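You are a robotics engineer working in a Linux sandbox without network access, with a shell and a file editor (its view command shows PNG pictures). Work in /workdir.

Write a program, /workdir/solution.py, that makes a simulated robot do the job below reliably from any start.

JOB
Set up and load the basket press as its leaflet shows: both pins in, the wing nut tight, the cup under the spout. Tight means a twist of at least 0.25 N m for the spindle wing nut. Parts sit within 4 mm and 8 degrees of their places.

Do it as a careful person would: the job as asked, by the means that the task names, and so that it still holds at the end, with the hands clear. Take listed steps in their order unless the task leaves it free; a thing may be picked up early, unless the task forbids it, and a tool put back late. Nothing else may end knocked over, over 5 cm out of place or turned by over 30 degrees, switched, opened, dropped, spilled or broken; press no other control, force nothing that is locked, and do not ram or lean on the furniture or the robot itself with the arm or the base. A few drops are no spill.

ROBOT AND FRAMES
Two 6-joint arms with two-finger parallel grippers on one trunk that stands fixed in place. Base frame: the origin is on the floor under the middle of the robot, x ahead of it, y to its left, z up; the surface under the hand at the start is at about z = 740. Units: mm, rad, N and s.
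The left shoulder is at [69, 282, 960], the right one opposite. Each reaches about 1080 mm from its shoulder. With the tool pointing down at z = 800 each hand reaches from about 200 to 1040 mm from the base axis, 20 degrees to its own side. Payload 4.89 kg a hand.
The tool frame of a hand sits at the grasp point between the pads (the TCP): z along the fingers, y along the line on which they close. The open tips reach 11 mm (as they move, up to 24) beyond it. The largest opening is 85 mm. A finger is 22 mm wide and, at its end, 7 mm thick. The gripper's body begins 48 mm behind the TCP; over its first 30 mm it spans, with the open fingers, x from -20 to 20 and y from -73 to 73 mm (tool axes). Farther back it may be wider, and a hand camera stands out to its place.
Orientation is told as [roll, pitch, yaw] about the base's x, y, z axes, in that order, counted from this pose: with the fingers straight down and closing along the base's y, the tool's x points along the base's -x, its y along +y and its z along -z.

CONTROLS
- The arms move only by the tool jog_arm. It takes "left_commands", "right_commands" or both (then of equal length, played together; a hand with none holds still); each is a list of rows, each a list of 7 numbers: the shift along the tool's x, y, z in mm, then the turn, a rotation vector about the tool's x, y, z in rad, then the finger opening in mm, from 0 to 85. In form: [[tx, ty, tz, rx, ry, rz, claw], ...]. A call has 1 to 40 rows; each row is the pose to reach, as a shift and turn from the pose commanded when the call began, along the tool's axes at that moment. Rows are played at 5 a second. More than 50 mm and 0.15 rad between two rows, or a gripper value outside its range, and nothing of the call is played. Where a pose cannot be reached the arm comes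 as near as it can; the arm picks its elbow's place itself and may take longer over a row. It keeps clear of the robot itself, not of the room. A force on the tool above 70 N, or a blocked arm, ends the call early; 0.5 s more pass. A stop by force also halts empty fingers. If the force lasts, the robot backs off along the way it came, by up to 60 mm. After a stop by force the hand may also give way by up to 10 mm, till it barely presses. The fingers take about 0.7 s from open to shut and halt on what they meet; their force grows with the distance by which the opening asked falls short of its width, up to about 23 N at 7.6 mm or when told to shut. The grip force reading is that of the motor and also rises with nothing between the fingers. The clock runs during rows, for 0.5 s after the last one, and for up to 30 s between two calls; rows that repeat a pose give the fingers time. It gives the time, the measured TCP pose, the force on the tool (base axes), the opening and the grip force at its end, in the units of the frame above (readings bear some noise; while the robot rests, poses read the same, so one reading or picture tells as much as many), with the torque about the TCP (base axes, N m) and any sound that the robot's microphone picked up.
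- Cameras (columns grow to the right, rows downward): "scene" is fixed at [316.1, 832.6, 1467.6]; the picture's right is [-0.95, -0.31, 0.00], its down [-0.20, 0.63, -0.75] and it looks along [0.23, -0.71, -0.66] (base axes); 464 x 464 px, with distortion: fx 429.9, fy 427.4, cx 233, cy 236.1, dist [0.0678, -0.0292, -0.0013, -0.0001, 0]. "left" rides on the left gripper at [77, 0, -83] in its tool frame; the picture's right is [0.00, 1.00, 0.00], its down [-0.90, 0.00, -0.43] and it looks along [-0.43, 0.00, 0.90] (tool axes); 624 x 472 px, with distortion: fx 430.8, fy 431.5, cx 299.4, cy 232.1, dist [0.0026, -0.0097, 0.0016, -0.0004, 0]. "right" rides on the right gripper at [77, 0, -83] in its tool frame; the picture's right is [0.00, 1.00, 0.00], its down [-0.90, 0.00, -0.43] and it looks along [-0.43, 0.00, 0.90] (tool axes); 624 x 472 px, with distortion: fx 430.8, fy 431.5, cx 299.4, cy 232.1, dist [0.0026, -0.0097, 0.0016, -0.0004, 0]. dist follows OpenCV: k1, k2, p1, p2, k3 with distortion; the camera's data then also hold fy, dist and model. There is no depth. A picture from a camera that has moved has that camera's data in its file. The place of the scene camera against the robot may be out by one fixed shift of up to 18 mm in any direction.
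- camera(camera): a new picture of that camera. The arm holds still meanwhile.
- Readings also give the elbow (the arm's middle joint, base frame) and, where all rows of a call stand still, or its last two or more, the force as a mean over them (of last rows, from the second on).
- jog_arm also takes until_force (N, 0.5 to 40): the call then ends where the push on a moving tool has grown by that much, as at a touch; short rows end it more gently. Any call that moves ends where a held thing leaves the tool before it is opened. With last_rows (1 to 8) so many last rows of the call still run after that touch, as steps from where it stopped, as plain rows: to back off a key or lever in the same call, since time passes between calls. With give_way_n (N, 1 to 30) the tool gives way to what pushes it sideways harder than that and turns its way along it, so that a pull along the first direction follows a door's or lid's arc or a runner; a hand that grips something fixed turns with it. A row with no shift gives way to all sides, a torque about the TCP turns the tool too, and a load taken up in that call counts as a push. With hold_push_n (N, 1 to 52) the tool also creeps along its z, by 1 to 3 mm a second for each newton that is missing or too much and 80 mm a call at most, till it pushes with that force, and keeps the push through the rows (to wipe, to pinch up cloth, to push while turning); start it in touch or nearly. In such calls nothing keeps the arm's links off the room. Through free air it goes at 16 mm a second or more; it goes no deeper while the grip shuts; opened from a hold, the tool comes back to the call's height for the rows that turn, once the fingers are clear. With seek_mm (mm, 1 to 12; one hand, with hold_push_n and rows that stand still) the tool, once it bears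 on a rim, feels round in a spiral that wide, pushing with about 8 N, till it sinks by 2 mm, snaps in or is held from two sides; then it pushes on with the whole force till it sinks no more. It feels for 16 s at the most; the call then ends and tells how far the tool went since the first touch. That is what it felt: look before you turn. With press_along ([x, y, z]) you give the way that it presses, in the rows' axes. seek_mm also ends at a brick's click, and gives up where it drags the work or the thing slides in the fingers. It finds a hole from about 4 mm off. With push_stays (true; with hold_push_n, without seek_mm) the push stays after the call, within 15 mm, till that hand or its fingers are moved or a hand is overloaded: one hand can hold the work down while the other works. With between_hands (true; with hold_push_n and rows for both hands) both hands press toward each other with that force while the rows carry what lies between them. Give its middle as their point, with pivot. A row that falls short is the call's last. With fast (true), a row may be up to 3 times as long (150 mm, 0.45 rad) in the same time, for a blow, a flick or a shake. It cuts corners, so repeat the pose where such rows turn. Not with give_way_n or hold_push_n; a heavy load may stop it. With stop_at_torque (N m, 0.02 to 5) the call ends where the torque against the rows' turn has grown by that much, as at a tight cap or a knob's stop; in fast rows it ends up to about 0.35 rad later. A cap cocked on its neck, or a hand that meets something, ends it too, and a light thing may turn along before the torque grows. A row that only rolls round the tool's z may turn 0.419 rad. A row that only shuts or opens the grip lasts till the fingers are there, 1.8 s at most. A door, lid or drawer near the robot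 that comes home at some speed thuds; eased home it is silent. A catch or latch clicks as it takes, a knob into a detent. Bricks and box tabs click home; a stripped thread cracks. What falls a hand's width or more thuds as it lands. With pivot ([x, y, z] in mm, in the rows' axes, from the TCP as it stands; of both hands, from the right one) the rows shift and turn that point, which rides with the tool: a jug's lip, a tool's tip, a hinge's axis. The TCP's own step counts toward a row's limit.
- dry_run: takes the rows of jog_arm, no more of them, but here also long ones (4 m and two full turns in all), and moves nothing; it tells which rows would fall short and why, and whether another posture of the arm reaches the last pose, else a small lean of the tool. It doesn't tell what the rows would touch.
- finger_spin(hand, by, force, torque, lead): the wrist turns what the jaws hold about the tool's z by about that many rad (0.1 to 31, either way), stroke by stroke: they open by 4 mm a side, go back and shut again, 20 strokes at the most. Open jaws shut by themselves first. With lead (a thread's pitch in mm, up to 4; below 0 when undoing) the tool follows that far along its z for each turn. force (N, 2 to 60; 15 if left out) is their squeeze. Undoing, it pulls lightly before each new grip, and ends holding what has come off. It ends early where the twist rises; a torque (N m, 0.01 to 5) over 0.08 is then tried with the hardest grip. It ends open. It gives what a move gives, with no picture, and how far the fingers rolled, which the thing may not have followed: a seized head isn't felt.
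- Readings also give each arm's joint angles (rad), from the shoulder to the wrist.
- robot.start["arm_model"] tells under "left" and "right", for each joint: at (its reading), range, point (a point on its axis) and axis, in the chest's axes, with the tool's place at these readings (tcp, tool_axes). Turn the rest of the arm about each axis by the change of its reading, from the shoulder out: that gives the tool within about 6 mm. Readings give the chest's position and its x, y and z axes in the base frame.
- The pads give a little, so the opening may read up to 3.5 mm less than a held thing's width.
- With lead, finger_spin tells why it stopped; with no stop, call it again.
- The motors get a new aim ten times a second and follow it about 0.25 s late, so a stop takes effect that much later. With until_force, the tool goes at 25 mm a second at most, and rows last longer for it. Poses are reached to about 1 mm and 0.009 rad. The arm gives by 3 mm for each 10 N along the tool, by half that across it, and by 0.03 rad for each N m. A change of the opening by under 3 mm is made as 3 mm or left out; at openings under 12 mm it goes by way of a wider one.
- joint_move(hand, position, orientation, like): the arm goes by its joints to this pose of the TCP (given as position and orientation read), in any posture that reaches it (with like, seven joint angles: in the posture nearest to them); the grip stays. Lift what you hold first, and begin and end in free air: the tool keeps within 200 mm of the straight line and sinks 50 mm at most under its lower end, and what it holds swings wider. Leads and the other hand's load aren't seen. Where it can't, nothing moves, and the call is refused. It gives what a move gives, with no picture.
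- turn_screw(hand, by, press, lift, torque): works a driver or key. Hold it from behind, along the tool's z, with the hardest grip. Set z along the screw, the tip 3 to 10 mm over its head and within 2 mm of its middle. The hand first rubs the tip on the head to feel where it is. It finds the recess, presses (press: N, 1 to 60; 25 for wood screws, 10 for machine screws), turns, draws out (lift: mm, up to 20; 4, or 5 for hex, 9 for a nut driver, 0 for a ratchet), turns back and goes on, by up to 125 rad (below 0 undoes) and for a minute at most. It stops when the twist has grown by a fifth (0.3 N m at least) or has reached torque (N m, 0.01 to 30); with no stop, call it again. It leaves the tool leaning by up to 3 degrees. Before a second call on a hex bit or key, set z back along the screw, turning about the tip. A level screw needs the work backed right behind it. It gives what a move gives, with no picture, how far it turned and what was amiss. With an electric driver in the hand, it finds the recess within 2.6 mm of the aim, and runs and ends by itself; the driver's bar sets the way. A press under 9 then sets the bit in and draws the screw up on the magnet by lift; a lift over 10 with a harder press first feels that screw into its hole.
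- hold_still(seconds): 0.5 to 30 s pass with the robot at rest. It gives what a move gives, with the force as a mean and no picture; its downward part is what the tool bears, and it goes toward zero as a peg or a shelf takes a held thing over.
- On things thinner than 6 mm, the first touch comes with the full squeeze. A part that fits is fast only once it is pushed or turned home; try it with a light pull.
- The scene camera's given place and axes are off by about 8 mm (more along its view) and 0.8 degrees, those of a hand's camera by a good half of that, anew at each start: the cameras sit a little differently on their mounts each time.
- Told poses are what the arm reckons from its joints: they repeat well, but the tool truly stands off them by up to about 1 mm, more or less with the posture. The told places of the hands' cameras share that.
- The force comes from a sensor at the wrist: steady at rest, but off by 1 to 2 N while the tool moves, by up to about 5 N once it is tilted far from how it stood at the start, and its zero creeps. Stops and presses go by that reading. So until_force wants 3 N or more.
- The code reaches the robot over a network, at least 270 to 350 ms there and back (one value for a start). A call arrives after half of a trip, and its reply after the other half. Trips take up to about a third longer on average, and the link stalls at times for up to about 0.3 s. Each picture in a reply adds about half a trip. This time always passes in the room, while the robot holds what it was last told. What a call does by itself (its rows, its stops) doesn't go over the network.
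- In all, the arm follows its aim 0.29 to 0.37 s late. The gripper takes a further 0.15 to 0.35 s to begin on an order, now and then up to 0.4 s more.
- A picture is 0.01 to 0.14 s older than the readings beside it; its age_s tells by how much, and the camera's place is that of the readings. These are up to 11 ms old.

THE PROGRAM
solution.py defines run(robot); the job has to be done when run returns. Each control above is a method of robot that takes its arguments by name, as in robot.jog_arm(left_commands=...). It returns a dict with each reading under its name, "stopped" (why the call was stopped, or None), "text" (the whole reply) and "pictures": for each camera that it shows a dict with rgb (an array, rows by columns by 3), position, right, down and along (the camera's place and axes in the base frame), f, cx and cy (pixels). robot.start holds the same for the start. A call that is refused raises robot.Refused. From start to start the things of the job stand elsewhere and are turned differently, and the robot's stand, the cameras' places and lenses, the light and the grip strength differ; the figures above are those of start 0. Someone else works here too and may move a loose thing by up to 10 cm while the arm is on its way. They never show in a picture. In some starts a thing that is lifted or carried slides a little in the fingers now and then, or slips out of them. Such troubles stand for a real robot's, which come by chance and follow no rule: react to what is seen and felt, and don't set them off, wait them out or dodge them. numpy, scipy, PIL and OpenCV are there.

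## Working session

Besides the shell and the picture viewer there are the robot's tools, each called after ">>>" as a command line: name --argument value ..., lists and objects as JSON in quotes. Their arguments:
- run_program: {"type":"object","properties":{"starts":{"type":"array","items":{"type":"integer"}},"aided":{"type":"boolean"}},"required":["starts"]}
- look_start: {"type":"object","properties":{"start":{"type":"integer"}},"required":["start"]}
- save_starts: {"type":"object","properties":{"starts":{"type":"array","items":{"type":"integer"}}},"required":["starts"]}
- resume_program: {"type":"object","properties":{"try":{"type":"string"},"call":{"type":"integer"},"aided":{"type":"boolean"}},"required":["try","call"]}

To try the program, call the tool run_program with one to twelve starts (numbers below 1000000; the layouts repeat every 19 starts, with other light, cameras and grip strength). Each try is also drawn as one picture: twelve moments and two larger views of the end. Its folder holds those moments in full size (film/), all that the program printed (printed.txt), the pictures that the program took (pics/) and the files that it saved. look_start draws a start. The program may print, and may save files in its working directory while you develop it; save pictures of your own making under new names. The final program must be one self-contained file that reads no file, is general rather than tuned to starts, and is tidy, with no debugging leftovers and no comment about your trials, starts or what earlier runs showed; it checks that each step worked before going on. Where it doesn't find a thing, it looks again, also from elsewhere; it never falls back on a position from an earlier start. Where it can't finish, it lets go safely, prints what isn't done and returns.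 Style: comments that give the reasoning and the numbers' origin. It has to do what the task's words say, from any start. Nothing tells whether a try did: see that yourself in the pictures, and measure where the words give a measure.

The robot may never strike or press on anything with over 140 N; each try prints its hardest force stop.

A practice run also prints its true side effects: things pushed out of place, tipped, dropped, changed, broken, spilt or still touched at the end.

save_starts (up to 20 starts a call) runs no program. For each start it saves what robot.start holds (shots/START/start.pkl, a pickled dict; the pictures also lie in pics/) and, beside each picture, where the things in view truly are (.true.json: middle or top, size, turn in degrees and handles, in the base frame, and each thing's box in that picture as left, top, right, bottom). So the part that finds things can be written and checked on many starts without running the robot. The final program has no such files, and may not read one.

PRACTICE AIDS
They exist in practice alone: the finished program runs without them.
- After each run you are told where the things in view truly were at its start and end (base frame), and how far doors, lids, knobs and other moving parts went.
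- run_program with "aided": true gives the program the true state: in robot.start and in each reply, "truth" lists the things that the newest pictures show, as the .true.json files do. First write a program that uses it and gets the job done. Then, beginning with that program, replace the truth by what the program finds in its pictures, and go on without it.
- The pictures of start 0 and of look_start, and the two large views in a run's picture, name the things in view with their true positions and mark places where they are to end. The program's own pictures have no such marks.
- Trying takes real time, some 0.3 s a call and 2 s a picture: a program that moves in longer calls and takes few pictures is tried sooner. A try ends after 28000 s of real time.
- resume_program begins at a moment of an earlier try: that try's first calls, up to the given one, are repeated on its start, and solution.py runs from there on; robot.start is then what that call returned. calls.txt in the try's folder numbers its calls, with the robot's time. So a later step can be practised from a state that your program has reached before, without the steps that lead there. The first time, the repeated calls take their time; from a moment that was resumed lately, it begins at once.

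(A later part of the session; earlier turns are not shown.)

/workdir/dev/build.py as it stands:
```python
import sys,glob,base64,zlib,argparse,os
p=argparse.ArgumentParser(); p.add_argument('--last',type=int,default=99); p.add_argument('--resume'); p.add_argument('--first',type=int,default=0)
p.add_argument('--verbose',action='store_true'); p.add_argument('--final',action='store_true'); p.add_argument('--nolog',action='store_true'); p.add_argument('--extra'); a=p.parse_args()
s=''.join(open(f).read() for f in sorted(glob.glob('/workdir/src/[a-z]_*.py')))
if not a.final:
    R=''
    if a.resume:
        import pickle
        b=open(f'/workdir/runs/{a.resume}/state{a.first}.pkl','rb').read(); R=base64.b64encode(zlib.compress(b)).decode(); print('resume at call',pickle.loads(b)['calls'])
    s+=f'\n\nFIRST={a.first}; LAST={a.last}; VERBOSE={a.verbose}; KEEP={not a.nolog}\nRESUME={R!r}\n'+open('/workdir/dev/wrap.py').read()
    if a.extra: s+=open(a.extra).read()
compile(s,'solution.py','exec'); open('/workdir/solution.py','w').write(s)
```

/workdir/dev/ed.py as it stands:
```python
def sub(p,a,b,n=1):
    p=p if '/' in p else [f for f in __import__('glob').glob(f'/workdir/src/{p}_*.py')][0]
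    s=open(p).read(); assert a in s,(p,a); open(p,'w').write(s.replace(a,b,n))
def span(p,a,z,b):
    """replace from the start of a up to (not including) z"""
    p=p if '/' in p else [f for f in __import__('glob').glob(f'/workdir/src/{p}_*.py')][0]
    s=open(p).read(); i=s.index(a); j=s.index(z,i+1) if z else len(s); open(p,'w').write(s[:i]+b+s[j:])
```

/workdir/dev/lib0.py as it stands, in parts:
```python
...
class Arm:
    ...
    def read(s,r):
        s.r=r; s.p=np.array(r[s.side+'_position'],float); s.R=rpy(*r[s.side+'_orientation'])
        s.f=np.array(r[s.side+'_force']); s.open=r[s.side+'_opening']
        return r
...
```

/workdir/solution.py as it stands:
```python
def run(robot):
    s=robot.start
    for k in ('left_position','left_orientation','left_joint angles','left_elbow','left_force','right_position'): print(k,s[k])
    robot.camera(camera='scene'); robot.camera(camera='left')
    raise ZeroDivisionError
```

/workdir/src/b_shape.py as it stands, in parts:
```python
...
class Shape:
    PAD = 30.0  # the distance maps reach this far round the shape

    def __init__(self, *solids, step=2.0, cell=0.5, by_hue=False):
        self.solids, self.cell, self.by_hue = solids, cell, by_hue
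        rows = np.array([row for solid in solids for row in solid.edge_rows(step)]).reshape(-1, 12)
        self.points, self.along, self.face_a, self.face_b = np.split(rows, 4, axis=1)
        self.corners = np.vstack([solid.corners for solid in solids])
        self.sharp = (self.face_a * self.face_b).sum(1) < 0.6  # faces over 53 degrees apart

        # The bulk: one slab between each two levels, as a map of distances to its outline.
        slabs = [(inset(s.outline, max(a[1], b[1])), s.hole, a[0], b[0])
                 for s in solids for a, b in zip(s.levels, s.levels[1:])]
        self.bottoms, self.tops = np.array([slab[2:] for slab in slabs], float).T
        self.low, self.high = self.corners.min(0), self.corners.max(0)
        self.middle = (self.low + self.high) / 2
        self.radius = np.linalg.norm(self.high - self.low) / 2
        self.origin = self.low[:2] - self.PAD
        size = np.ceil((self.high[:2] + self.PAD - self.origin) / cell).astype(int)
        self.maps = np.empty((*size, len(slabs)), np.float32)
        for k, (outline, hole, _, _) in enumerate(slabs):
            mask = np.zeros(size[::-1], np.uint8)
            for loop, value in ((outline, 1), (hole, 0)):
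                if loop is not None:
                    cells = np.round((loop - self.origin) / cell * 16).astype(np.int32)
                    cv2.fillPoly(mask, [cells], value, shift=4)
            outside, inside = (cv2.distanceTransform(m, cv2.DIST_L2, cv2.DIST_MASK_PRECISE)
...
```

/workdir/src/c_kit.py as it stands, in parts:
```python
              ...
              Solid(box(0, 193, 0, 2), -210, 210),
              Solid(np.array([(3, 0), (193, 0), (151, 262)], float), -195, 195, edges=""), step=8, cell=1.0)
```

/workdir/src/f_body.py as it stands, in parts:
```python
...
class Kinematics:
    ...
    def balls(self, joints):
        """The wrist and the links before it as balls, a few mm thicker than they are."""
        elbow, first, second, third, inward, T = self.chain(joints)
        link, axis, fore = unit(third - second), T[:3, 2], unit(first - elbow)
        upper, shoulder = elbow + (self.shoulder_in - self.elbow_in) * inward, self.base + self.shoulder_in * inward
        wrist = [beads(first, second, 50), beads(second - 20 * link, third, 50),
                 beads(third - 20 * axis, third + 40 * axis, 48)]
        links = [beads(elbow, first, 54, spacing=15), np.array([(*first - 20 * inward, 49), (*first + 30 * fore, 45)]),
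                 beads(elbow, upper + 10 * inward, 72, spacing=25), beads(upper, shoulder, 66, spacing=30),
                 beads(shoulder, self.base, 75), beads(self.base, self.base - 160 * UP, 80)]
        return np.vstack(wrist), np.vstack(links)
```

```bash
cd /workdir; cat src/i_bench.py; cat dev/wrap.py
```

```text
# --------------------------------------------------------------------------------------
# Knowing the table: a survey with both hand cameras, and a fresh look before each grasp.
# --------------------------------------------------------------------------------------
AREA = np.array([(170, -700), (1200, 700)])  # all that the arms can reach of the table
STOCK = {SILVER_HALF: 1, BLACK_HALF: 1, MASH_BAG: 2, HALF_MOON: 2, THRUST_PLATE: 1, WING_NUT: 1,
         MUST_CUP: 1, BASKET_PIN: 2, PIN_HOLDER: 1, PRESS_BLOCK: 2}
SEEN = 0.3  # the least support of a fit to a part that is looked at closely


class Bench:
    """The two arms, and what they know of the table."""

    def __init__(self, robot):
        self.world = World(TABLE)
        self.arms = [Arm(robot, side, self.world) for side in ("left", "right")]
        self.arms[0].other, self.arms[1].other = self.arms[::-1]

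    def park(self, arm):
        aside = flat(340, arm.outward * 600, self.world.table + 400) @ TOOL_DOWN
        if not arm.held and gap(arm.tool, aside)[0] > 20:
            arm.travel(aside, WIDE)

    def visit(self, arm, T):
        """The view from a tool pose, in a list that is empty if the arm cannot get there."""
        try:
            self.park(arm.other)
            arm.travel(T, WIDE)
        except Trouble:
            return []
        return [arm.look()]

    def sweep_table(self, shift=0.0):
        """Views of the whole table from above; the hand turns between them, for the calibration."""
        views = []
        for arm in self.arms:
            for x, y, heading, slant in ((400, 450, 0.2, 0), (420, 130, -0.9, 0), (670, 110, 0.6, 0.1), (950, 120, -0.5, 0.5),
                                         (900, 450, 0.1, 0.4), (640, 520, 1.2, 0.2)):
                target = (x + shift, arm.outward * (y - shift), self.world.table)
                views += self.visit(arm, arm.aimed(target, 490, arm.outward * heading + shift / 100, slant))
        return views

    def look_round(self, arm, target, distance, count, slants=(-0.5, -0.15, 0.2, 0.55), start=None):
        """Views of a point from as different sides as the arm can reach, beginning near the pose start."""
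        def apart(A, B):
            return np.dot(gap(A @ arm.mount, B @ arm.mount), (1, 60))

        start = arm.tool if start is None else start
        easels = [(thing.shape, thing.pose) for thing in self.world.things if thing.shape is EASEL]
        options = [arm.aimed(target, distance, heading, slant)
                   for heading in np.arange(12) * np.pi / 6 for slant in slants]
        options = [T for T in options if arm.room(T, WIDE) > 20 and not any(
            shape.hides(apply(inv(U), [target]), (inv(U) @ T @ arm.mount)[:3, 3])[0] for shape, U in easels)]
        views, visited = [], []
        while options and len(views) < count:
            ranks = [-min(apart(T, U) for U in visited) if visited else apart(T, start) for T in options]
            visited.append(options.pop(int(np.argmin(ranks))))
            views += self.visit(arm, visited[-1])
        return views

    def look_at(self, target, distance, count):
        """Views of a point by the nearer arm, and by the other one as far as they are too few."""
        views = []
        for arm in sorted(self.arms, key=lambda arm: np.linalg.norm(target - arm.kinematics.base)):
            views += self.look_round(arm, target, distance, count - len(views))
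        return views

    def survey(self):
        """Find the press, set the cameras right on it, then find the easels and the parts."""
        world, views = self.world, []
        for shift in (0, 90, -70):
            views += self.sweep_table(shift)
            if not views:
                continue
            learn_wood(views, world.table)
            guesses = Chart(views, *AREA, world.table).matches(THE_PRESS, THE_PRESS.rests[0])[:1]
            if guesses:
                press = fit(PRESS, guesses[0], views, (5, 5, 0.01, 1e-5, 1e-5, 0.04))[0]
                press, support = calibrate(press, views, (6, 3, 1.5))
                if support > 0.5:
                    break
        else:
            raise Trouble("the press was not found")
        world.press = Thing(PRESS, press)
        world.things = [world.press]
        while len(world.things) < 5:
            T = Chart(views, *(AREA + ((0, -300), (100, 300))), world.table, world.bulk([world.press])).easel()
            if T is None:
                break
            world.things.append(Thing(EASEL, T, margin=3.0))
        with self.wary():
            for arm in self.arms[::-1]:  # only close views tell a camera's shift from its turn
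                views += self.look_round(arm, apply(press, (-30, 0, 70)), 235, 5)
        world.press.pose = calibrate(press, views, (4, 2, 1, 0))[0]
        world.table = world.press.pose[2, 3]
        chart = self.chart(views, *AREA)
        for kind in STOCK:
            finds = chart.find(kind, world.bulk(), kind.rests[:1])[:STOCK[kind]]
            world.things += [Thing(kind.shape, T, kind) for quality, T in finds if quality > kind.bar]
        world.floor_plan = chart.bare([thing for thing in world.things if thing.kind])
        with self.wary():
            self.track_down(chart)

    @contextlib.contextmanager
    def wary(self):
        """Keep the arms over the tallest loose part, as long as it is unsure what lies where."""
        self.world.unseen = HALF_HEIGHT + 10
        try:
            yield
        finally:
            self.world.unseen = 0.0

    def chart(self, views, low, high):
        easels = [(thing.shape, thing.pose) for thing in self.world.things if thing.shape is EASEL]
        return Chart(views, low, high, self.world.table, easels)

    def missing(self, kind):
        return STOCK[kind] - sum(thing.kind is kind for thing in self.world.things)

    def track_down(self, chart):
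        """Look closely at what may be a missing part, standing or fallen over."""
        world = self.world
        for kind in filter(self.missing, STOCK):
            leads = [(quality, apply(T, kind.shape.middle)) for quality, T in chart.find(kind, world.bulk(), kind.rests, 6)]
            # What has been there from the start is likelier to be clutter.
            leads = [(quality * (1 if world.bare_room(middle[None])[0] else 0.6), middle) for quality, middle in leads]
            for quality, middle in sorted(leads, key=lambda lead: -lead[0])[:3]:
                if self.missing(kind) and quality > 0.5 * kind.bar:
                    self.examine(kind, middle)

    def examine(self, kind, middle):
        """Add the part that close views show at a point, however it lies, if there is one."""
        world, views = self.world, self.look_at(middle, 230, 3)
        reach = kind.shape.radius + 40
        finds = self.chart(views, middle - reach, middle + reach).find(kind, world.bulk(), kind.rests, 4) if views else []
        for quality, T in finds[:1]:
            if quality > 0.85 * kind.bar:
                if not kind.upright(T):  # a fallen part rests only roughly as was assumed
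                    T = fit(kind.shape, T, views, (2, 2, 3, 0.15, 0.15, 0.08), world.bulk())[0]
                world.things.append(Thing(kind.shape, T, kind))

    def review(self, point):
        """Look round a point, where something may have been moved or have fallen."""
        world = self.world
        spot = np.array([*point[:2], world.table])
        with self.wary():
            views = self.look_at(spot, 420, 3)
            for thing in [thing for thing in world.things if thing.kind and not thing.place]:
                if sum(view.shows(thing.middle[None], world.bulk([thing]))[0] for view in views) > 1:
                    try:
                        self.see_again(thing, views)
                    except Lost:
                        world.things.remove(thing)
            if views:
                self.track_down(self.chart(views, spot - 280, spot + 280))

    def search(self, kind):
        """Look over the whole table for a loose part of a kind."""
        for shift in (60, -50):
            with self.wary():
                if views := self.sweep_table(shift):
                    self.track_down(self.chart(views, *AREA))
            if any(thing.kind is kind and not thing.place for thing in self.world.things):
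                return
        raise Stuck(f"a {kind.name} was not found")

    def see_again(self, thing, views):
        """Fit a loose thing anew."""
        kind, world = thing.kind, self.world
        axes, spread = flat(*thing.middle, yaw_of(thing.pose @ inv(kind.rest))), (3, 3, 0.1, 1e-5, 1e-5, 0.08)
        # Only two views tell how a fallen part leans, and whether a pin lies with one end raised.
        if len(views) > 1 and not kind.upright(thing.pose):
            spread = (3, 3, 1, 0.06, 0.06, 0.1)
        elif len(views) > 1 and kind is BASKET_PIN:
            spread = (3, 3, 1, 1e-5, 0.08, 0.1)
        T, support = fit(thing.shape, thing.pose, views, spread, world.bulk([thing]), axes)
        if support * kind.likeness([T], views, [view.open_pixels() for view in views])[0] ** 0.15 < SEEN:
            raise Lost(thing, f"the {kind.name} is not where it had been")
        thing.pose = shifted(T, max(0.0, world.table - apply(T, thing.shape.points)[:, 2].min()) * UP)

    def see_press(self, views):
        """The press as these views have it: this takes out what the arm is off by in this posture."""
        press = self.world.press
        T, support = fit(PRESS, press.pose, views, (0.4, 0.4, 0.2, 1e-5, 1e-5, 0.001), self.world.bulk([press]))
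        return T if support > 0.4 else press.pose

    def free_spots(self, thing, rest):
        """Poses on bare table, clear of all else, in which a thing can be laid down; near ones first."""
        world, centred = self.world, shifted(rest, -apply(rest, thing.shape.middle) * (1, 1, 0))
        reach = np.linalg.norm(apply(centred, thing.shape.corners)[:, :2], axis=1).max()
        places, room = (array[::10, ::10] for array in world.floor_plan)
        places = places[room > max(reach, 40)]  # the fingers need room as well
        middle = np.array([520, 0, world.table])  # both arms reach well here
        order = np.argsort(np.linalg.norm(places - middle, axis=1) + 0.3 * np.linalg.norm(places - thing.middle, axis=1))
        clear = (place for place in places[order] if world.clearance(np.array([(*place + 20 * UP, reach)]), [thing]) > 35)
        return [flat(*place, yaw) @ centred for place in itertools.islice(clear, 12) for yaw in np.arange(8) * np.pi / 4]




# ---------------- development wrapper (never part of the final file) ----------------
import pickle, time as _time, traceback, base64, zlib, os
np.set_printoptions(precision=2, suppress=True, linewidth=200)
LOG = []; TRUTH = {}; STATE = dict(calls=0, clock=0)
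class Spy:
    def __init__(s, r): s.r = r; s.start = r.start; s.Refused = r.Refused
    def __getattr__(s, name):
        def call(**k):
            rep = getattr(s.r, name)(**k); STATE['calls'] += 1
            STATE['clock'] = rep.get('clock', STATE['clock'])
            if rep.get('truth') is not None and name == 'camera': TRUTH['now'] = rep['truth']
            LOG.append((name, k, {a: b for a, b in rep.items() if a != 'text' or rep.get('stopped')}))
            if name != 'camera':
                side = 'left' if 'left_commands' in k or k.get('hand') == 'left' else 'right'
                snd = [l for l in rep['text'].splitlines() if 'sound' in l.lower() or 'heard' in l.lower()]
                if rep['stopped'] or snd or VERBOSE:
                    say('   ', name, side, len(k.get(side + '_commands', ())), {a: b for a, b in k.items() if 'commands' not in a}, np.array(rep[side + '_position']), 'F', np.array(rep[side + '_force']), 'T', np.array(rep[side + '_wrist_torque']), 'op', rep[side + '_opening'], rep[side + '_grasp_force'], (rep['stopped'] or '')[:70], *snd)
            return rep
        return call
_print = print; TRACE = open('trace.txt', 'w')
def say(*a): _print(' '.join(' '.join(map(str, (f"[{STATE['calls']} {STATE['clock']:.0f}s]", *a))).replace('np.float64', '').replace('array', '').split()), file=TRACE, flush=True)
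def print(*a): _print(*a); say('PRINT', *a)
def brief(T): return f"{T[:3,3]} {np.degrees(turn_of(T))}"
NAMES = {id(k.shape): k.name for k in STOCK}; NAMES[id(PRESS)] = 'press'; NAMES[id(EASEL)] = 'easel'
FITS = []; QUIET = [False]
_fit = fit
def fit(shape, guess, views, spread, others=(), axes=None):
    T, s = _fit(shape, guess, views, spread, others, axes)
    if views and not QUIET[0] and not (shape is NUT and s < 0.5 and len(others)):
        say('  fit', NAMES.get(id(shape)), f'{len(views)}v sup {s:.2f} moved', apply(T, shape.middle) - apply(guess, shape.middle), np.degrees(turn_of(T @ inv(guess))))
        v = views[0]; im = np.clip(v.image, 0, 255).astype(np.uint8)[..., ::-1].copy()
        pts = apply(T, shape.points[shape.seen_from(apply(inv(T), v.eye))]); pts = pts[v.shows(pts, others)]
        for p in np.rint(v.project(pts)).astype(int): im[p[1], p[0]] = (0, 255, 0)
        cv2.imwrite(f"fit_{STATE['calls']:03d}_{len(FITS):03d}_{NAMES.get(id(shape),'x').split()[-1]}.png", im); FITS.append(1)
    return T, s
def quiet(cls, name):
    f = getattr(cls, name)
    def g(*a, **k):
        old = QUIET[0]; QUIET[0] = True
        try: return f(*a, **k)
        finally: QUIET[0] = old
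    setattr(cls, name, g)
quiet(Bench, 'survey'); quiet(Chart, 'find')
_calibrate = calibrate
def calibrate(press, views, reaches):
    P, s = _calibrate(press, views, reaches)
    say('calibrate', len(views), f'sup {s:.2f}', brief(P), [(l.offset[:3, 3], l.zeros * 1000) for l in dict.fromkeys(v.lens for v in views)])
    return P, s
_find = Chart.find
def find(self, kind, *a):
    r = _find(self, kind, *a); say('  find', kind.name, [(round(q, 2), apply(T, kind.shape.middle).round(), round(np.degrees(tilt_of(T)))) for q, T in r[:3]]); return r
Chart.find = find
def traced(cls, name, show):
    f = getattr(cls, name, None)
    if f is None: return
    def g(*a, **k):
        t = _time.process_time(); r = f(*a, **k); say(name, show(a, r), f'({_time.process_time()-t:.1f}s)'); return r
    setattr(cls, name, g)
traced(Job, 'choose', lambda a, r: f"{a[1].name}: {r[0].__name__} at {r[1].middle.round()} {r[2][0].side} " + (f"w{r[2][1].width} cost {r[2][1].cost:.2f} lean {np.degrees(slant_of(r[1].pose@r[2][1].tool)):.0f} G {brief(r[2][1].tool)}" if isinstance(r[2][1], Grasp) else f"{r[2][2]}"))
traced(Job, 'take', lambda a, r: f"opening {a[1].opening} squeeze {a[1].squeeze} force {a[1].force}")
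traced(Job, 'touch_down', lambda a, r: f"{r:.2f} force {a[1].force}")
def truth_of(thing):
    key = thing.kind.name.split()[-1] if 'hooped' not in thing.kind.name else thing.kind.name.split()[0]
    c = [t for t in TRUTH.get('now', []) if key in t['name'] and ('pin block' not in t['name'])]
    if not c: return ''
    t = min(c, key=lambda t: np.linalg.norm(thing.middle - t['centre'])); return f"ERR {(thing.middle - t['centre']).round(1)} TRUE {t['centre']} yaw {t['yaw']} tilt {t['tilt']}"
traced(Job, 'measure', lambda a, r: f"{a[1].name} {brief(inv(a[1].pose) @ r)} err {a[1].error(r)[0]:.1f}mm {np.degrees(a[1].error(r)[1]):.1f}deg " + truth_of(a[1].thing))
traced(Job, 'sits', lambda a, r: f"{a[1].name} {r}")
traced(Job, 'seat', lambda a, r: f"{a[2].name} {r}")
traced(Job, 'see_again', lambda a, r: f"{a[1].middle} " + truth_of(a[1]))
traced(Job, 'see_hold', lambda a, r: f"{a[1].held.middle} slide {brief(a[1].hold @ a[1].grasp.tool)} " + truth_of(a[1].held))
traced(Job, 'thread_pin', lambda a, r: f"{r} left {a[1].tool[2,3]-a[2][2,3]:.1f} force {a[1].force}")
traced(Job, 'review', lambda a, r: f"{a[1]}")
traced(Job, 'examine', lambda a, r: f'{a[1].name} {a[2]} missing {a[0].missing(a[1])} last {brief(a[0].world.things[-1].pose)} ' + (truth_of(a[0].world.things[-1]) if a[0].world.things[-1].kind else ''))
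traced(Job, 'search', lambda a, r: f"{a[1].name}")
traced(Wrench, 'pull_tight', lambda a, r: f'{r} level {a[0].level:.1f} ' + str([l[2][a[0].arm.side + '_wrist_torque'][2] for l in LOG[-14:]]))
traced(Job, 'put_aside', lambda a, r: "")
traced(Bench, 'survey', lambda a, r: [(t.middle.round(), round(np.degrees(yaw_of(t.pose @ inv(EASEL_REST))))) for t in a[0].world.things if t.shape is EASEL])
def dump_state(job):
    kinds = list(STOCK); w = job.world
    return dict(table=w.table, things=[(kinds.index(t.kind) if t.kind else 'P' if t.shape is PRESS else 'E', t.pose, t.margin, job.places.index(t.place) if t.place else None) for t in w.things],
                lens=[(vars(a.lens), a.mount) for a in job.arms], plan=[x.astype(np.float32) for x in w.floor_plan], calls=STATE['calls'], start={k: v for k, v in job.arms[0].robot.start.items() if k in ('arm_model', 'chest position', 'chest axes')})
def load_state(job, S):
    kinds = list(STOCK); w = job.world; w.table = S['table']; w.unseen = 0; w.things = []
    for k, T, m, p in S['things']:
        t = Thing(PRESS if k == 'P' else EASEL if k == 'E' else kinds[k].shape, T, None if isinstance(k, str) else kinds[k], m)
        if p is not None: t.place = job.places[p]; job.places[p].thing = t; t.place.done = True
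        w.things.append(t)
    w.press = w.things[0]; w.floor_plan = S['plan']; STATE['calls'] = S['calls']
    for a, (l, mount) in zip(job.arms, S['lens']): vars(a.lens).update(l); a.mount = mount
_run = run
def run(robot):
    robot = Spy(robot); t0 = _time.time()
    class Stop(BaseException): pass
    _fill, _survey = Job.fill, Job.survey
    def fill(job, place, *a):
        k = job.places.index(place)
        if k < FIRST: return
        if k > LAST: raise Stop
        job.arms[0].send([job.arms[0].aim])
        pickle.dump(dump_state(job), open(f'state{k}.pkl', 'wb')); say('=====', k, place.name, f'real {_time.time()-t0:.0f}s')
        return _fill(job, place, *a)
    Job.fill = fill
    if RESUME:
        S = pickle.loads(zlib.decompress(base64.b64decode(RESUME)))
        pic = dict(rgb=np.zeros((8, 8, 3)), f=1, cx=0, cy=0, right=(1, 0, 0), down=(0, 1, 0), along=(0, 0, 1), position=(0, 0, 0))
        robot.start = {**robot.start, **S['start'], 'pictures': dict(left=pic, right=pic)}
        Job.survey = lambda job: load_state(job, S)
    try: _run(robot)
    except Stop: pass
    except Exception: print(traceback.format_exc()[-1500:])
    finally:
        say(f'end, real {_time.time()-t0:.0f}s cpu {_time.process_time():.0f}s')
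        if KEEP: pickle.dump((robot.start, LOG), open('log.pkl', 'wb'))
traced(Job, 'slide', lambda a, r: f"{a[1].side} shift {a[4]} lean {np.degrees(slant_of(a[3])):.0f}")
```

```bash
cd /workdir; sed -n 1,260p src/j_job.py
```

```text
# --------------------------------------------------------------------------------------
# The job: take each part, bring it to its place, and see that it sits there.
# --------------------------------------------------------------------------------------
class Wrench:
    """A hand that works the nut from straight above, holding its hub between the wings."""
    PITCH = 2.0
    CLEAR = 68.0  # this opening passes round the wings
    TWIST = 0.6  # N m: the 0.25 that is asked for, and twice the reading's chatter on top

    def __init__(self, arm, nut):
        self.arm, self.nut, self.hold = arm, nut, GRASPS[WING_NUT][0].tool
        self.level, self.roll = NUT_LEVEL, 0.0  # the nut's height, and the wrist's last joint

    def tool_at(self, level, roll):
        arm = self.arm
        for turn in (0, np.pi):
            joints = arm.kinematics.solve(arm.world.press.pose @ flat(z=level, yaw=turn) @ self.hold)
            if joints is not None:
                return arm.kinematics.tool(np.r_[joints[:5], -arm.outward * roll])
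        raise Trouble("the wing nut is out of reach")

    def room(self):
        try:
            return min(self.arm.room(self.tool_at(NUT_LEVEL + height, roll), self.CLEAR, [self.nut])
                       for height in (0, HOVER) for roll in np.arange(-1.6, 2.9, 0.4))
        except Trouble:
            return -np.inf

    def rolled(self, end):
        """Rolls from the present one to end; a row that only rolls may take 0.419 rad."""
        return np.linspace(self.roll, end, int(abs(end - self.roll) / 0.4) + 2)[1:]

    def stroke(self):
        """Up to half a turn with the nut; tells whether the twist rose."""
        def level(roll):
            return max(self.level - (roll - self.roll) * self.PITCH / (2 * np.pi), NUT_LEVEL)

        arm = self.arm
        arm.grip(0)
        stopped = arm.send([self.tool_at(level(roll), roll) for roll in self.rolled(np.pi / 2)], stop_at_torque=0.12)
        reached = -arm.outward * arm.joints[5] if stopped else np.pi / 2
        self.level, self.roll = level(reached), reached
        return bool(stopped)

    def pull_tight(self):
        """Turn on in small steps, each held still for a steady reading; tells whether it got tight.

        The hub slips in the pads till the wings bear on the fingers, some 0.45 rad on.
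        """
        arm, twists = self.arm, [0.0]
        while self.roll < 2.85 and min(twists[-2:]) < self.TWIST:
            self.roll += 0.05 if twists[-1] > self.TWIST / 2 else 0.1
            arm.send([self.tool_at(self.level, self.roll)] * 4)
            twists.append(arm.torque[2])
        arm.grip(WIDE)
        arm.send([arm.aim] * 3)
        return min(twists[-2:]) - arm.torque[2] > 0.8 * self.TWIST

    def screw_down(self, seen):
        """Work the nut from where it is seen, in the press's frame; tells whether it got tight."""
        arm, press = self.arm, self.arm.world.press.pose
        self.level = max(seen[2, 3], NUT_LEVEL)
        self.roll = wrap(yaw_of(inv(self.tool_at(self.level, 0)) @ press @ seen @ self.hold), np.pi)
        arm.line(self.tool_at(self.level + 40, self.roll), opening=self.CLEAR)
        tight = False
        if not arm.line(self.tool_at(self.level, self.roll), step=5, until_force=6):
            for _ in range(int(2 * (self.level - NUT_LEVEL) / self.PITCH) + 5):
                if self.stroke():
                    tight = self.pull_tight()
                    break
                arm.grip(self.CLEAR)
                arm.send([self.tool_at(self.level, roll) for roll in self.rolled(-np.pi / 2)])
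                self.roll = -np.pi / 2
        arm.rise(5, 15, 30, 45, 60)
        self.nut.pose = press @ flat(z=self.level)
        return tight


class Job(Bench):
    def __init__(self, robot):
        super().__init__(robot)
        self.places = leaflet()

    # ---- taking and laying down
    def choose(self, place):
        """The move that brings a thing to a place or nearer to it: (method, thing, details)."""
        loose = [thing for thing in self.world.things if thing.kind is place.kind and thing.place in (None, place)]
        if not loose:
            self.search(place.kind)
            return self.choose(place)
        plans = [Plans(self.arms, thing, place, self.free_spots(thing, thing.kind.rest))
                 for thing in [thing for thing in loose if thing.place] or loose]
        least, move = np.inf, None
        for way, method, bound in ((Plans.direct, self.bring, 5), (Plans.way_round, self.move_over, np.inf),
                                   (Plans.hand_over, self.pass_over, np.inf), (Plans.drag, self.drag, np.inf)):
            for plan in plans:
                cost, details = way(plan)
                if cost < least:
                    least, move = cost, (method, plan.thing, details)
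            if least < bound:
                return move
        raise Surprise(plans[0].thing.middle, f"no grasp was found for the {place.kind.name}")

    def approach(self, arm, thing, tool):
        """Hover behind a tool pose, and see where the thing truly lies."""
        hover, views = tool @ flat(z=-HOVER), []
        if thing.kind is BASKET_PIN or slant_of(hover @ arm.mount) > 0.7 or not thing.kind.upright(thing.pose):
            views = self.look_round(arm, thing.middle, 190, 1, (-0.15, 0.2), hover)
        self.park(arm.other)
        arm.travel(hover, WIDE)
        views.append(arm.look())
        if thing.place:
            self.measure(thing.place, views)
        else:
            self.see_again(thing, views)

    def close_on(self, arm, thing, grasp):
        """From behind a grasp, go in and close the fingers."""
        tool = thing.pose @ grasp.tool
        arm.line(tool @ flat(z=-50), step=12, opening=grasp.opening)
        if arm.line(tool, step=5, until_force=6) and gap(arm.tool, tool)[0] > 2.5:
            arm.line(tool @ flat(z=-HOVER))
            raise Surprise(thing.middle, f"the fingers met something on the way to the {thing.kind.name}")
        arm.grip(0)
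        if not grasp.width - 5 < arm.opening < grasp.width + 4:
            arm.grip(grasp.opening)
            arm.line(tool @ flat(z=-HOVER))
            raise Surprise(thing.middle, f"the {thing.kind.name} is not between the pads")
        arm.held, arm.hold, arm.grasp = thing, inv(arm.tool) @ thing.pose, grasp

    def take(self, arm, thing, grasp):
        """Look at a thing once more, grasp it and lift it."""
        self.world.failed.append(grasp)
        self.approach(arm, thing, thing.pose @ grasp.tool)
        if taking_cost(arm, thing, grasp) == np.inf:
            raise Trouble(f"the {thing.kind.name} needs another grasp")
        self.close_on(arm, thing, grasp)
        self.world.failed.pop()
        height = 90
        if thing.place:
            height = max(height, self.world.table + thing.place.above - thing.pose[2, 3])
            arm.line(shifted(arm.aim, self.world.press.pose[:3, :3] @ thing.place.entry + UP), step=3)
            thing.place.thing = thing.place = None
        arm.rise(3, 8, 16, *np.linspace(28, height, int(height / 17)))
        self.see_hold(arm)

    def see_hold(self, arm):
        """Take a picture and fit the held thing in it; returns the view.

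        Its distance from the camera hardly shows and is kept as it was. If it is seen to have
        slid or swung between the pads, it has gone the way that its weight pulls it.
        """
        thing, view = arm.held, arm.look()
        pads = arm.tool @ flat(z=tip_reach(arm.opening) - 8)
        sight = unit(pads[:3, 3] - view.eye)

        def fitted(way, spread):
            x, _, z = way @ pads[:3, :3]
            return fit(thing.shape, thing.pose, [view], spread, axes=pads @ pose(turn=(0, np.arctan2(x, z), 0)))

        still = fitted(sight, (0.8, 0.8, 0.05, 0.015, 0.03, 0.02))
        slid = fitted(-UP, (0.6, 0.8, 6, 0.03, 0.25, 0.05))
        shown = abs((apply(slid[0], thing.shape.middle) - thing.middle) @ np.cross(sight, pads[:3, 1]))
        changed = shown > 1.8 and slid[1] > still[1] - 0.03 or gap(slid[0], still[0])[1] > 0.05 and slid[1] > still[1] + 0.08
        T, support = slid if changed or still[1] < SEEN else still
        if support < SEEN:
            raise Trouble(f"the {thing.kind.name} does not lie in the fingers as it should")
        arm.hold, thing.pose = inv(arm.tool) @ T, T
        return view

    def best_target(self, arm, targets, place=None):
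        """The target to which the held thing is best brought, as it lies in the fingers now."""
        grasp = copy.copy(arm.grasp)
        grasp.tool = inv(arm.hold)
        target = cheapest((0.002 * rank, T, functools.partial(giving_cost, arm, arm.held, grasp, T, place))
                          for rank, T in enumerate(targets))[1]
        if target is None:
            raise Trouble(f"the {arm.held.kind.name} cannot be set down as it is held")
        return target

    def touch_down(self, arm, tool, force=4):
        """Lower the held thing till it stands; returns how much higher than planned that was."""
        arm.line(shifted(tool, -4 * UP), step=2, until_force=force)
        return arm.tool[2, 3] - tool[2, 3]

    def let_go(self, arm, height=60):
        arm.held = None
        arm.grip(arm.grasp.release)
        arm.rise(4, 10, *np.linspace(20, height, int(height / 25) + 1))

    def lay_down(self, arm, target):
        """Set the held thing down on the table."""
        thing = arm.held
        self.park(arm.other)
        arm.travel(shifted(target, 80 * UP) @ inv(arm.hold))
        with contextlib.suppress(Trouble):  # if it cannot be seen, the touch tells the height
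            self.see_hold(arm)
        if not arm.line(shifted(target, 12 * UP) @ inv(arm.hold), step=5, until_force=6):
            self.touch_down(arm, target @ inv(arm.hold))
        self.let_go(arm)
        thing.pose = target

    def put_aside(self, arm):
        """Stand the held thing on bare table, or else lay it down there as the hand has it."""
        thing = arm.held
        try:
            target = self.best_target(arm, self.free_spots(thing, thing.kind.rest))
        except Trouble:
            rest = TOOL_DOWN @ arm.hold
            lowest = min(apply(rest, thing.shape.corners)[:, 2].min(), -tip_reach(arm.opening) - 2)
            self.lay_down(arm, self.best_target(arm, self.free_spots(thing, shifted(rest, -lowest * UP))))
            raise Lost(thing, f"the {thing.kind.name} could not be stood upright") from None
        self.lay_down(arm, target)

    # ---- moves that make a thing easier to take
    def move_over(self, thing, arm, grasp, spot):
        self.take(arm, thing, grasp)
        self.lay_down(arm, self.best_target(arm, [spot] + self.free_spots(thing, thing.kind.rest)))

    def pass_over(self, thing, giver, first, second, meeting):
        """Take a fallen thing, and pass it to the other hand, which stands it on the table."""
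        taker = giver.other
        self.take(giver, thing, first)
        giver.travel(meeting @ inv(giver.hold))
        with contextlib.suppress(Trouble):  # the second camera gives another chance
            self.see_hold(giver)
        taker.travel(thing.pose @ second.tool @ flat(z=-HOVER), WIDE)
        T, support = fit(thing.shape, thing.pose, [giver.look(), taker.look()], (2, 2, 2, 0.05, 0.05, 0.05))
        if support < SEEN:
            raise Trouble(f"the {thing.kind.name} is not seen between the hands")
        giver.hold, thing.pose = inv(giver.tool) @ T, T
        self.close_on(taker, thing, second)
        giver.held = None
        giver.grip(first.opening)
        giver.line(giver.aim @ flat(z=-60), step=10)
        self.put_aside(taker)

    def slide(self, arm, thing, tool, shift):
        """From above, put the shut fingertips on a thing and slide it.

        Pressing with 6 N, their rubber holds better than the thing's underside does.
        """
        arm.travel(shifted(tool, 70 * UP), 0)
        if arm.line(shifted(tool, -5 * UP), step=4, until_force=4) and arm.tool[2, 3] < tool[2, 3] + 8:
            start = arm.aim
            rows = steps(start, shifted(start, shift), max(0.7, np.linalg.norm(shift) / 30))
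            arm.send([start] * 3 + rows + rows[-1:] * 3, hold_push_n=6, press_along=arm.downward())
            thing.pose = shifted(thing.pose, (arm.tool - start)[:3, 3] * (1, 1, 0))
        arm.rise(3, 8, 20, 45, 70)

    def drag(self, thing, arm, touch, shift):
        self.approach(arm, thing, thing.pose @ touch)
        self.slide(arm, thing, thing.pose @ touch, shift)
        self.review(thing.middle)

    # ---- setting in
    def set_in(self, arm, place, target):
        """Bring the held thing to its place and let go of it there; returns the tool's pose there."""
        world, thing = self.world, arm.held
        targets = sorted((world.press.pose @ variant for variant in place.variants), key=lambda T: gap(T, target)[1])
```

```bash
cd /workdir; sed -n 261,500p src/j_job.py; cat dev/t10.py
```

```text
        variant = inv(world.press.pose) @ self.best_target(arm, targets, place)

        def tool_at(press, height, entry=1):
            T = release_pose(world, place, press @ shifted(variant, entry * place.entry), arm.hold, arm.grasp.width)
            return shifted(T, height * UP) @ inv(arm.hold)

        def line_up(height):
            views = [self.see_hold(arm)]
            press = self.see_press(views)
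            if place.kind is BASKET_PIN:
                if gap(arm.hold, inv(arm.grasp.tool))[1] > 0.15:  # one camera no longer tells where its point is
                    raise Trouble("the pin has swung in the fingers")
                for half in self.places[:2]:
                    with contextlib.suppress(Lost):
                        self.measure(half, views)
            self.best_target(arm, [world.press.pose @ variant], place)
            arm.line(tool_at(press, height), step=10)
            return press

        bottom = apply(tool_at(world.press.pose, 0) @ arm.hold, thing.shape.points)[:, 2].min() - world.table
        above, near = place.above - bottom, max(0.0, place.mouth + 6 - bottom)
        arm.travel(tool_at(world.press.pose, above))
        for _ in range(3):
            try:
                if not arm.line(tool_at(line_up(above), near), step=5, until_force=6):
                    press = line_up(near)
                    if self.seat(arm, place, tool_at(press, 0), tool_at(press, 0, 0)):
                        break
            except Trouble:
                if arm.held:
                    arm.line(shifted(arm.aim, (tool_at(world.press.pose, above) - arm.aim)[2, 3] * UP), step=15)
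                raise
            deep = thing.pose[2, 3] < world.table + RIM - 3
            arm.line(shifted(arm.aim, (tool_at(world.press.pose, 0) - arm.aim)[:3, 3] * (1, 1, 0) + 2 * UP), step=3)
            arm.line(tool_at(world.press.pose, above), step=15)
            if place.drop:  # stopped at the rim it has met the wall, and farther down its twin
                variant = variant @ flat(x=1.0 if deep else -0.8)
        else:
            raise Surprise(world.press.middle, f"the {place.name} does not go into its place")
        if place.thread:
            self.start_thread(arm)
        tool, thing.place, place.thing = arm.aim, place, thing
        self.let_go(arm, max(60, world.table + place.above + 22 - arm.tool[2, 3]))
        if not place.thread:
            thing.pose = world.press.pose @ variant
        return tool

    def seat(self, arm, place, beside, tool):
        """The last few mm; tells whether the held thing got to its place."""
        if place.drop:
            return not arm.line(tool, step=3, until_force=5)
        if place.entry.any():
            if arm.line(shifted(beside, 4 * UP), step=2, until_force=5):
                return False
            arm.line(shifted(tool, 4 * UP), step=2, until_force=5)
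            tool = shifted(tool, (arm.aim - tool)[:3, 3] * (1, 1, 0))
        if place.kind is BASKET_PIN:
            return self.thread_pin(arm, tool)
        return self.touch_down(arm, tool, 7 if place.mouth == SPINDLE_TOP else 4) < 3

    def thread_pin(self, arm, tool):
        """Lower the held pin through both lugs into the post; tells whether it went in.

        The point goes into each lug's hole where that is seen, and draws the lug along to the next.
        """
        post, path = (tool @ arm.hold)[:3, 3], []
        for half, depths in ((self.places[1], (-4, 6)), (self.places[0], (6, 13.5))):
            holes = apply(half.thing.pose, [(0, -POST_Y, 0), (0, POST_Y, 0)])
            aside = min((holes - post) * (1, 1, 0), key=np.linalg.norm)
            path += [shifted(tool, aside + (PIN_SHAFT - depth) * UP) for depth in depths]
        path = [arm.aim, *path, shifted(tool, (PIN_SHAFT - 13.5) * UP), shifted(tool, -8 * UP)]
        rows = [T for A, B in zip(path, path[1:]) for T in steps(A, B, 1.5)]
        # The post begins 15 mm down. A pin that is 5 mm into it finds the rest of its way alone;
        # one that meets nothing at all has missed the lugs.
        return bool(arm.send(rows, until_force=7)) and arm.tool[2, 3] - tool[2, 3] < PIN_SHAFT - 20

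    def measure(self, place, views):
        """Fit the part in a place against the press; returns its pose in the press's frame."""
        world, thing = self.world, place.thing
        press = self.see_press(views)
        guesses = [thing.pose]
        if place.thread:  # the nut's wings may point anywhere
            guesses = [thing.pose @ flat(yaw=turn) for turn in np.arange(10) * np.pi / 10]
        if place.drop:  # it has fallen anyhow, and shadows in the basket can pass for its outline
            guesses = [thing.pose @ flat(x, yaw=turn) for x in (-1.5, 1.5) for turn in (-0.05, 0, 0.05)]
        close, wide = (max((fit(thing.shape, T, views, spread, world.bulk([thing])) for T in guesses),
                           key=lambda pair: pair[1])
                       for spread in ((1.5, 1.5, 0.5, 0.005, 0.005, 0.04), (4, 4, 4, 0.08, 0.08, 0.15)))
        T, support = wide if wide[1] > close[1] + (0.1 if place.drop else 0.05) else close
        if support < SEEN or place.kind is BASKET_PIN and not shows_brass(T, views):
            raise Lost(thing, f"the {place.name} is not seen in its place")
        thing.pose = world.press.pose @ inv(press) @ T
        return inv(press) @ T

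    def sits(self, place, views):
        """Whether a part sits well in its place; a doubt is settled by views from other sides."""
        # The job allows 4 mm and 0.14 rad. The halves have to be closer, for the lugs to meet.
        limits = (2.5, 0.03) if place.kind in HALVES else (4.0, 0.12) if place.drop else (3.0, 0.1)
        with contextlib.suppress(Lost):
            if np.less(place.error(self.measure(place, views)), limits).all():
                return True
        views = views + self.look_at(place.thing.middle, 230, 2)
        return np.less(place.error(self.measure(place, views)), limits).all()

    # ---- the wing nut
    def start_thread(self, arm):
        """Turn the held nut onto the first thread under a light push, so that it stays."""
        axis = self.world.press.pose
        turns = [axis @ flat(yaw=-turn) @ inv(axis) @ arm.aim for turn in np.linspace(0, FIRST_TURN, 12)[1:]]
        arm.send(turns, hold_push_n=4, press_along=arm.downward())

    def tighten(self, place):
        """Run the nut down and pull it tight; returns views of it."""
        nut = place.thing
        wrenches = [Wrench(arm, nut) for arm in sorted(self.arms, key=lambda arm: gap(arm.tool, nut.pose)[0])]
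        wrench = next((wrench for wrench in wrenches if wrench.room() > 1), None)
        if wrench is None:
            raise Stuck("there is no room to turn the wing nut")
        tight = False
        for _ in range(4):
            views = self.visit(wrench.arm, wrench.tool_at(NUT_LEVEL + HOVER, 0))
            if tight:
                return views
            seen = self.measure(place, views)
            if np.hypot(*seen[:2, 3]) > 3.5 or tilt_of(seen) > 0.12:
                raise Trouble("the wing nut is not square on the spindle")
            tight = wrench.screw_down(seen)
        raise Stuck("the wing nut does not come tight")

    # ---- the bags and the boards, which have to be dropped
    def aim_beside_twin(self, place, again):
        """Aim a bag or board 1 mm clear of the spindle, and 3 mm clear of its twin as that lies."""
        outward, turn = 1.0, 0.0
        for twin in self.places:
            if twin.kind is place.kind and twin.thing and twin is not place:
                if again:  # the twin may be what was in the way
                    with contextlib.suppress(Lost):
                        self.measure(twin, self.look_at(twin.thing.middle, 230, 2))
                        self.settle(twin)
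                off = inv(self.world.press.pose @ twin.pose) @ twin.thing.pose
                # Right in their places the two leave 2 mm between them, and 3.4 mm to the wall.
                outward, turn = np.clip(1 - off[0, 3], 1, 2), np.clip(yaw_of(off), -0.06, 0.06)
        place.variants = [place.pose @ flat(x=12, yaw=turn) @ flat(x=outward - 12)]

    def settle(self, place):
        """Slide a dropped part to within about half of what the job allows."""
        thing, goal = place.thing, self.world.press.pose @ place.pose
        for _ in range(3):
            miss = (apply(goal, thing.shape.middle) - thing.middle) * (1, 1, 0)
            if np.linalg.norm(miss) < 2.2:
                return
            shift = miss + 1.5 * unit(miss)  # the arm and the rubber give that much before it moves
            # 30 mm from the spindle, there is room for the hand over the tips.
            spot = apply(goal, (30, 0, thing.shape.corners[:, 2].max())) - miss / 2
            touch = cheapest((strain(arm, T) + 2 * slant_of(T), (arm, T), functools.partial(touching_cost, arm, thing, T, [shift]))
                             for T in fingertips([spot]) for arm in self.arms)[1]
            if touch is None:
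                return
            arm, tool = touch
            self.park(arm.other)
            self.slide(arm, thing, tool, shift)
            place.done = self.sits(place, self.look_round(arm, thing.middle, 230, 1, (-0.2, 0.2)))

    # ---- the whole
    def bring(self, thing, arm, grasp, target, place):
        self.take(arm, thing, grasp)
        if place.kind is HALF_MOON:  # held off its middle, a board lands 1 mm toward the fingers
            place.variants = [T @ flat(y=-np.sign(grasp.tool[1, 3])) for T in place.variants]
        tool = self.set_in(arm, place, target)
        if not place.thread:
            views = self.visit(arm, tool @ flat(z=-HOVER - 20)) or self.look_at(thing.middle, 230, 1)
            place.done = self.sits(place, views)

    def attempt(self, place, again):
        """One try at a step of the leaflet; tells whether the step is over."""
        stays = place.drop or place.thread  # such a part cannot be taken out again
        if not (stays and place.thing):
            if place.drop:
                self.aim_beside_twin(place, again)
            method, thing, details = self.choose(place)
            method(thing, *details)
        if place.drop and place.thing:
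            self.settle(place)
        if place.thread and place.thing:
            place.done = self.sits(place, self.tighten(place))
        return place.done or stays and place.thing

    def fill(self, place):
        """Do a step of the leaflet, and try it anew as long as something goes amiss."""
        doubts = []  # points round which the table may have changed
        self.world.failed.clear()
        for tries in range(14):
            try:
                for arm in self.arms:
                    if arm.held:
                        self.put_aside(arm)
                while doubts:
                    self.review(doubts.pop())
                if self.attempt(place, tries > 0):
                    return
            except Trouble as trouble:
                print(f"{place.name}: {trouble}")
                if isinstance(trouble, Surprise):
                    doubts.append(trouble.point)
                if isinstance(trouble, Lost):
                    self.world.things.remove(trouble.thing)
                    if trouble.thing.place:
                        trouble.thing.place.thing, trouble.thing.place.done = None, False
        raise Stuck(f"the {place.name} did not get into its place")

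    def withdraw(self):
        """Set down what is still held, and take both hands away."""
        for arm in self.arms:
            with contextlib.suppress(Trouble):
                if arm.held:
                    self.put_aside(arm)
            with contextlib.suppress(Trouble):
                if not arm.held:
                    self.park(arm)


def run(robot):
    job = Job(robot)
    try:
        job.survey()
        for place in job.places:
            job.fill(place)
    except (Stuck, Trouble, robot.Refused) as reason:
        print(f"Stopped: {reason}")
    job.withdraw()
    undone = [place.name for place in job.places if not place.done]
    print("Not done: " + ", ".join(undone) if undone else "The press is set up and loaded.")
from_t9=open("/workdir/dev/t9.py").read(); exec(from_t9[:from_t9.rindex("if __na"+"me__")])
def make_job(n):
    w,arms=make(n); j=Job.__new__(Job); j.world,j.arms,j.places=w,arms,leaflet()
    f=f'/workdir/dev/surv/floor{n}.pkl'
    if not os.path.exists(f):
        views,lens,truth,P=calibrated_survey(n); views=[v for v in views if v.lens is not lens['scene']]; learn_wood(views,740)
        pickle.dump(j.chart(views,*AREA).bare([t for t in w.things if t.kind]),open(f,'wb'))
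    w.floor_plan=pickle.load(open(f,'rb')); return j
if __name__=='__main__':
  for n in map(int,sys.argv[1:]):
    j=make_job(n); P=j.world.press.pose; line=f'{n}:'; t0=time.time()
    for pl in j.places:
        line+=f" {pl.name.split()[-1][:3]}:"
        if pl.drop: j.aim_beside_twin(pl,False)
        for k in range(4):
            t1=time.time()
            try: m,t,d=j.choose(pl)
            except Trouble: t=[t for t in j.world.things if t.kind is pl.kind and not t.place][-1]; line+=f'STUCK{t.middle.round()}'; T=P@pl.pose; break
            if time.time()-t1>10: line+=f'[{time.time()-t1:.0f}s]'
            if m==j.drag: line+=f'{d[0].side[0]}drag{d[2].round()}>'; t.pose=shifted(t.pose,d[2]); continue
            arm,g,T=d[:3]
            line+=f"{arm.side[0]}{taking_cost(arm,t,g):.1f}/{np.degrees(slant_of(t.pose@g.tool)):.0f}"
            if m==j.bring: break
            t.pose=T; line+='>'
        t.place=pl; t.pose=T; pl.thing=t
    print(line,round(time.time()-t0),flush=True)
```

```bash
cd /workdir; cat > /tmp/e1.py <<'EOF'
exec(open('/workdir/dev/ed.py').read())
sub('b','''    PAD = 30.0  # the distance maps reach this far round the shape

    def __init__(self, *solids, step=2.0, cell=0.5, by_hue=False):
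''','''    """step: between edge points. cell, pad: the grain of the distance maps, and their reach."""

    def __init__(self, *solids, step=2.0, cell=0.5, pad=30.0, by_hue=False):
''')
sub('b','self.low[:2] - self.PAD','self.low[:2] - pad')
sub('b','self.high[:2] + self.PAD','self.high[:2] + pad')
sub('c','step=8, cell=1.0)','step=8, cell=1.0, pad=120.0)')
sub('f','upper + 10 * inward, 72,','upper + 10 * inward, 71,')
EOF
python /tmp/e1.py; grep -n "PAD" src/*.py dev/*.py | head; python dev/build.py; (python dev/t10.py 2 0 1 3 4 6 7 8 9 > /tmp/t10a.txt 2>&1 &) ; timeout 560 python dev/t10.py 10 11 12 13 14 15 16 17 18 > /tmp/t10b.txt 2>&1; cat /tmp/t10a.txt /tmp/t10b.txt
```

```text
2: hal:l0.2/36 hal:r0.2/36 pin:l0.6/27 pin:l0.2/0>r0.8/34 bag:r0.0/12 bag:r0.1/0 boa:rdrag[-35. -20.   0.]>r0.5/12 boa:STUCK[1047.   39.  747.] blo:l0.2/12 blo:l0.6/12 pla:l1.8/36 nut:l0.4/12 cup:r0.1/5 22
0: hal:l0.2/36 hal:l0.2/36 pin:r0.3/10 pin:l0.2/0>l0.3/10 bag:l0.0/12 bag:l0.0/12 boa:l0.2/12 boa:r0.2/12 blo:l0.2/12 blo:l0.2/12 pla:l1.1/0 nut:l0.4/0 cup:l0.2/12 22
1: hal:l0.2/36 hal:l0.2/36 pin:r2.0/10 pin:r0.6/17>l0.8/10 bag:r0.0/12 bag:l0.0/12 boa:l0.2/12 boa:l0.2/12 blo:r0.2/12 blo:l0.2/12 pla:l1.1/12 nut:r0.4/0 cup:r0.2/12 21
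3: hal:l0.2/36 hal:l0.2/36 pin:r0.4/20 pin:r0.3/0>l0.7/20 bag:l0.0/12 bag:l0.0/12 boa:l0.2/12 boa:l0.2/12 blo:l0.2/12 blo:l0.2/12 pla:l1.1/0 nut:r0.4/12 cup:l0.2/12 21
4: hal:l0.2/36 hal:l0.2/36 pin:r0.4/20 pin:l0.4/0 bag:l0.0/12 bag:l0.0/12 boa:l0.2/12 boa:l0.2/12 blo:l0.2/12 blo:l0.3/12 pla:l1.1/0 nut:r0.4/0 cup:l0.2/12 16
6: hal:l0.2/36 hal:l0.2/36 pin:r0.2/10 pin:l3.2/24>l0.4/10 bag:l0.0/12 bag:l0.0/12 boa:l0.2/12 boa:r0.2/12 blo:l0.2/12 blo:l0.3/12 pla:r1.1/0 nut:l0.4/0 cup:l0.2/12 19
7: hal:l0.2/36 hal:r0.2/36 pin:r0.4/20 pin:l0.3/10 bag:l0.0/12 bag:l0.0/12 boa:l0.2/12 boa:l0.2/12 blo:r0.2/12 blo:l0.3/12 pla:l1.1/0 nut:r0.4/0 cup:r0.2/12 16
8: hal:l0.2/36 hal:r0.2/36 pin:[10s]l0.2/0>r0.8/20 pin:r0.2/0>l0.5/10 bag:l0.0/12 bag:l0.0/12 boa:l0.2/12 boa:l0.2/12 blo:l0.2/12 blo:r0.2/12 pla:l1.1/0 nut:l0.4/0 cup:l0.2/12 28
9: hal:l0.2/36 hal:l0.2/36 pin:r0.4/20 pin:l1.7/10 bag:l0.0/12 bag:l0.0/12 boa:l0.2/12 boa:l0.2/12 blo:l0.2/12 blo:l0.2/12 pla:r1.1/0 nut:l0.4/0 cup:l0.2/12 12
10: hal:l0.2/36 hal:l0.2/36 pin:r0.5/20 pin:r0.2/20>l0.6/20 bag:r0.0/12 bag:l0.0/12 boa:l0.2/12 boa:l0.2/12 blo:l0.2/12 blo:r3.1/12 pla:l1.1/12 nut:r0.4/0 cup:l0.2/12 23
11: hal:l0.2/36 hal:l0.2/36 pin:r0.4/20 pin:l0.2/0 bag:l0.0/12 bag:l0.0/12 boa:r0.2/12 boa:l0.2/12 blo:r0.2/12 blo:r1.0/12 pla:r1.1/0 nut:l0.6/12 cup:l0.2/12 15
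12: hal:l0.2/36 hal:l0.2/24 pin:l0.3/10>r0.7/20 pin:l0.4/0>l0.4/10 bag:l0.0/12 bag:l0.0/12 boa:l0.2/12 boa:r0.2/12 blo:l0.2/12 blo:l0.2/12 pla:r1.1/12 nut:r2.1/12>l0.4/0 cup:l0.2/12 35
13: hal:l0.2/36 hal:l0.2/36 pin:r0.6/27 pin:r0.2/0>l0.6/20 bag:l0.0/12 bag:r0.0/12 boa:l0.2/12 boa:l0.5/12 blo:l0.2/12 blo:l0.2/12 pla:r1.1/0 nut:l0.4/0 cup:l0.2/12 18
14: hal:l0.2/36 hal:r0.2/36 pin:r0.6/27 pin:r0.6/24>l0.5/20 bag:l0.0/12 bag:l0.0/12 boa:l0.2/12 boa:l0.2/12 blo:l0.2/12 blo:r0.3/12 pla:l1.1/0 nut:r0.4/12 cup:l0.2/12 20
15: hal:l0.2/36 hal:l0.2/36 pin:r0.4/20 pin:l0.2/0>l0.3/10 bag:l0.0/12 bag:l0.0/12 boa:l0.2/12 boa:r0.3/48 blo:l0.2/12 blo:l0.2/12 pla:l1.1/0 nut:r0.4/0 cup:l0.2/12 22
16: hal:l0.2/36 hal:l0.2/36 pin:r0.4/20 pin:l0.8/20 bag:l0.0/12 bag:l0.0/12 boa:l0.2/12 boa:l0.2/12 blo:r0.2/12 blo:l0.2/12 pla:l1.1/0 nut:r0.4/0 cup:l0.2/12 15
17: hal:l0.2/36 hal:l0.2/36 pin:l0.3/0>r0.7/20 pin:l3.2/24>l0.4/10 bag:l0.0/12 bag:r0.0/12 boa:l0.2/12 boa:l0.2/12 blo:l0.2/12 blo:r0.2/12 pla:r1.1/0 nut:l0.4/0 cup:l0.2/12 27
18: hal:l0.2/36 hal:l0.2/36 pin:r0.4/12>r0.6/20 pin:r1.3/17>l0.8/10 bag:l0.0/12 bag:l0.0/12 boa:r0.2/12 boa:r0.2/12 blo:r0.2/12 blo:l0.2/12 pla:r1.2/24 nut:r0.4/0 cup:l0.2/12 25
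```

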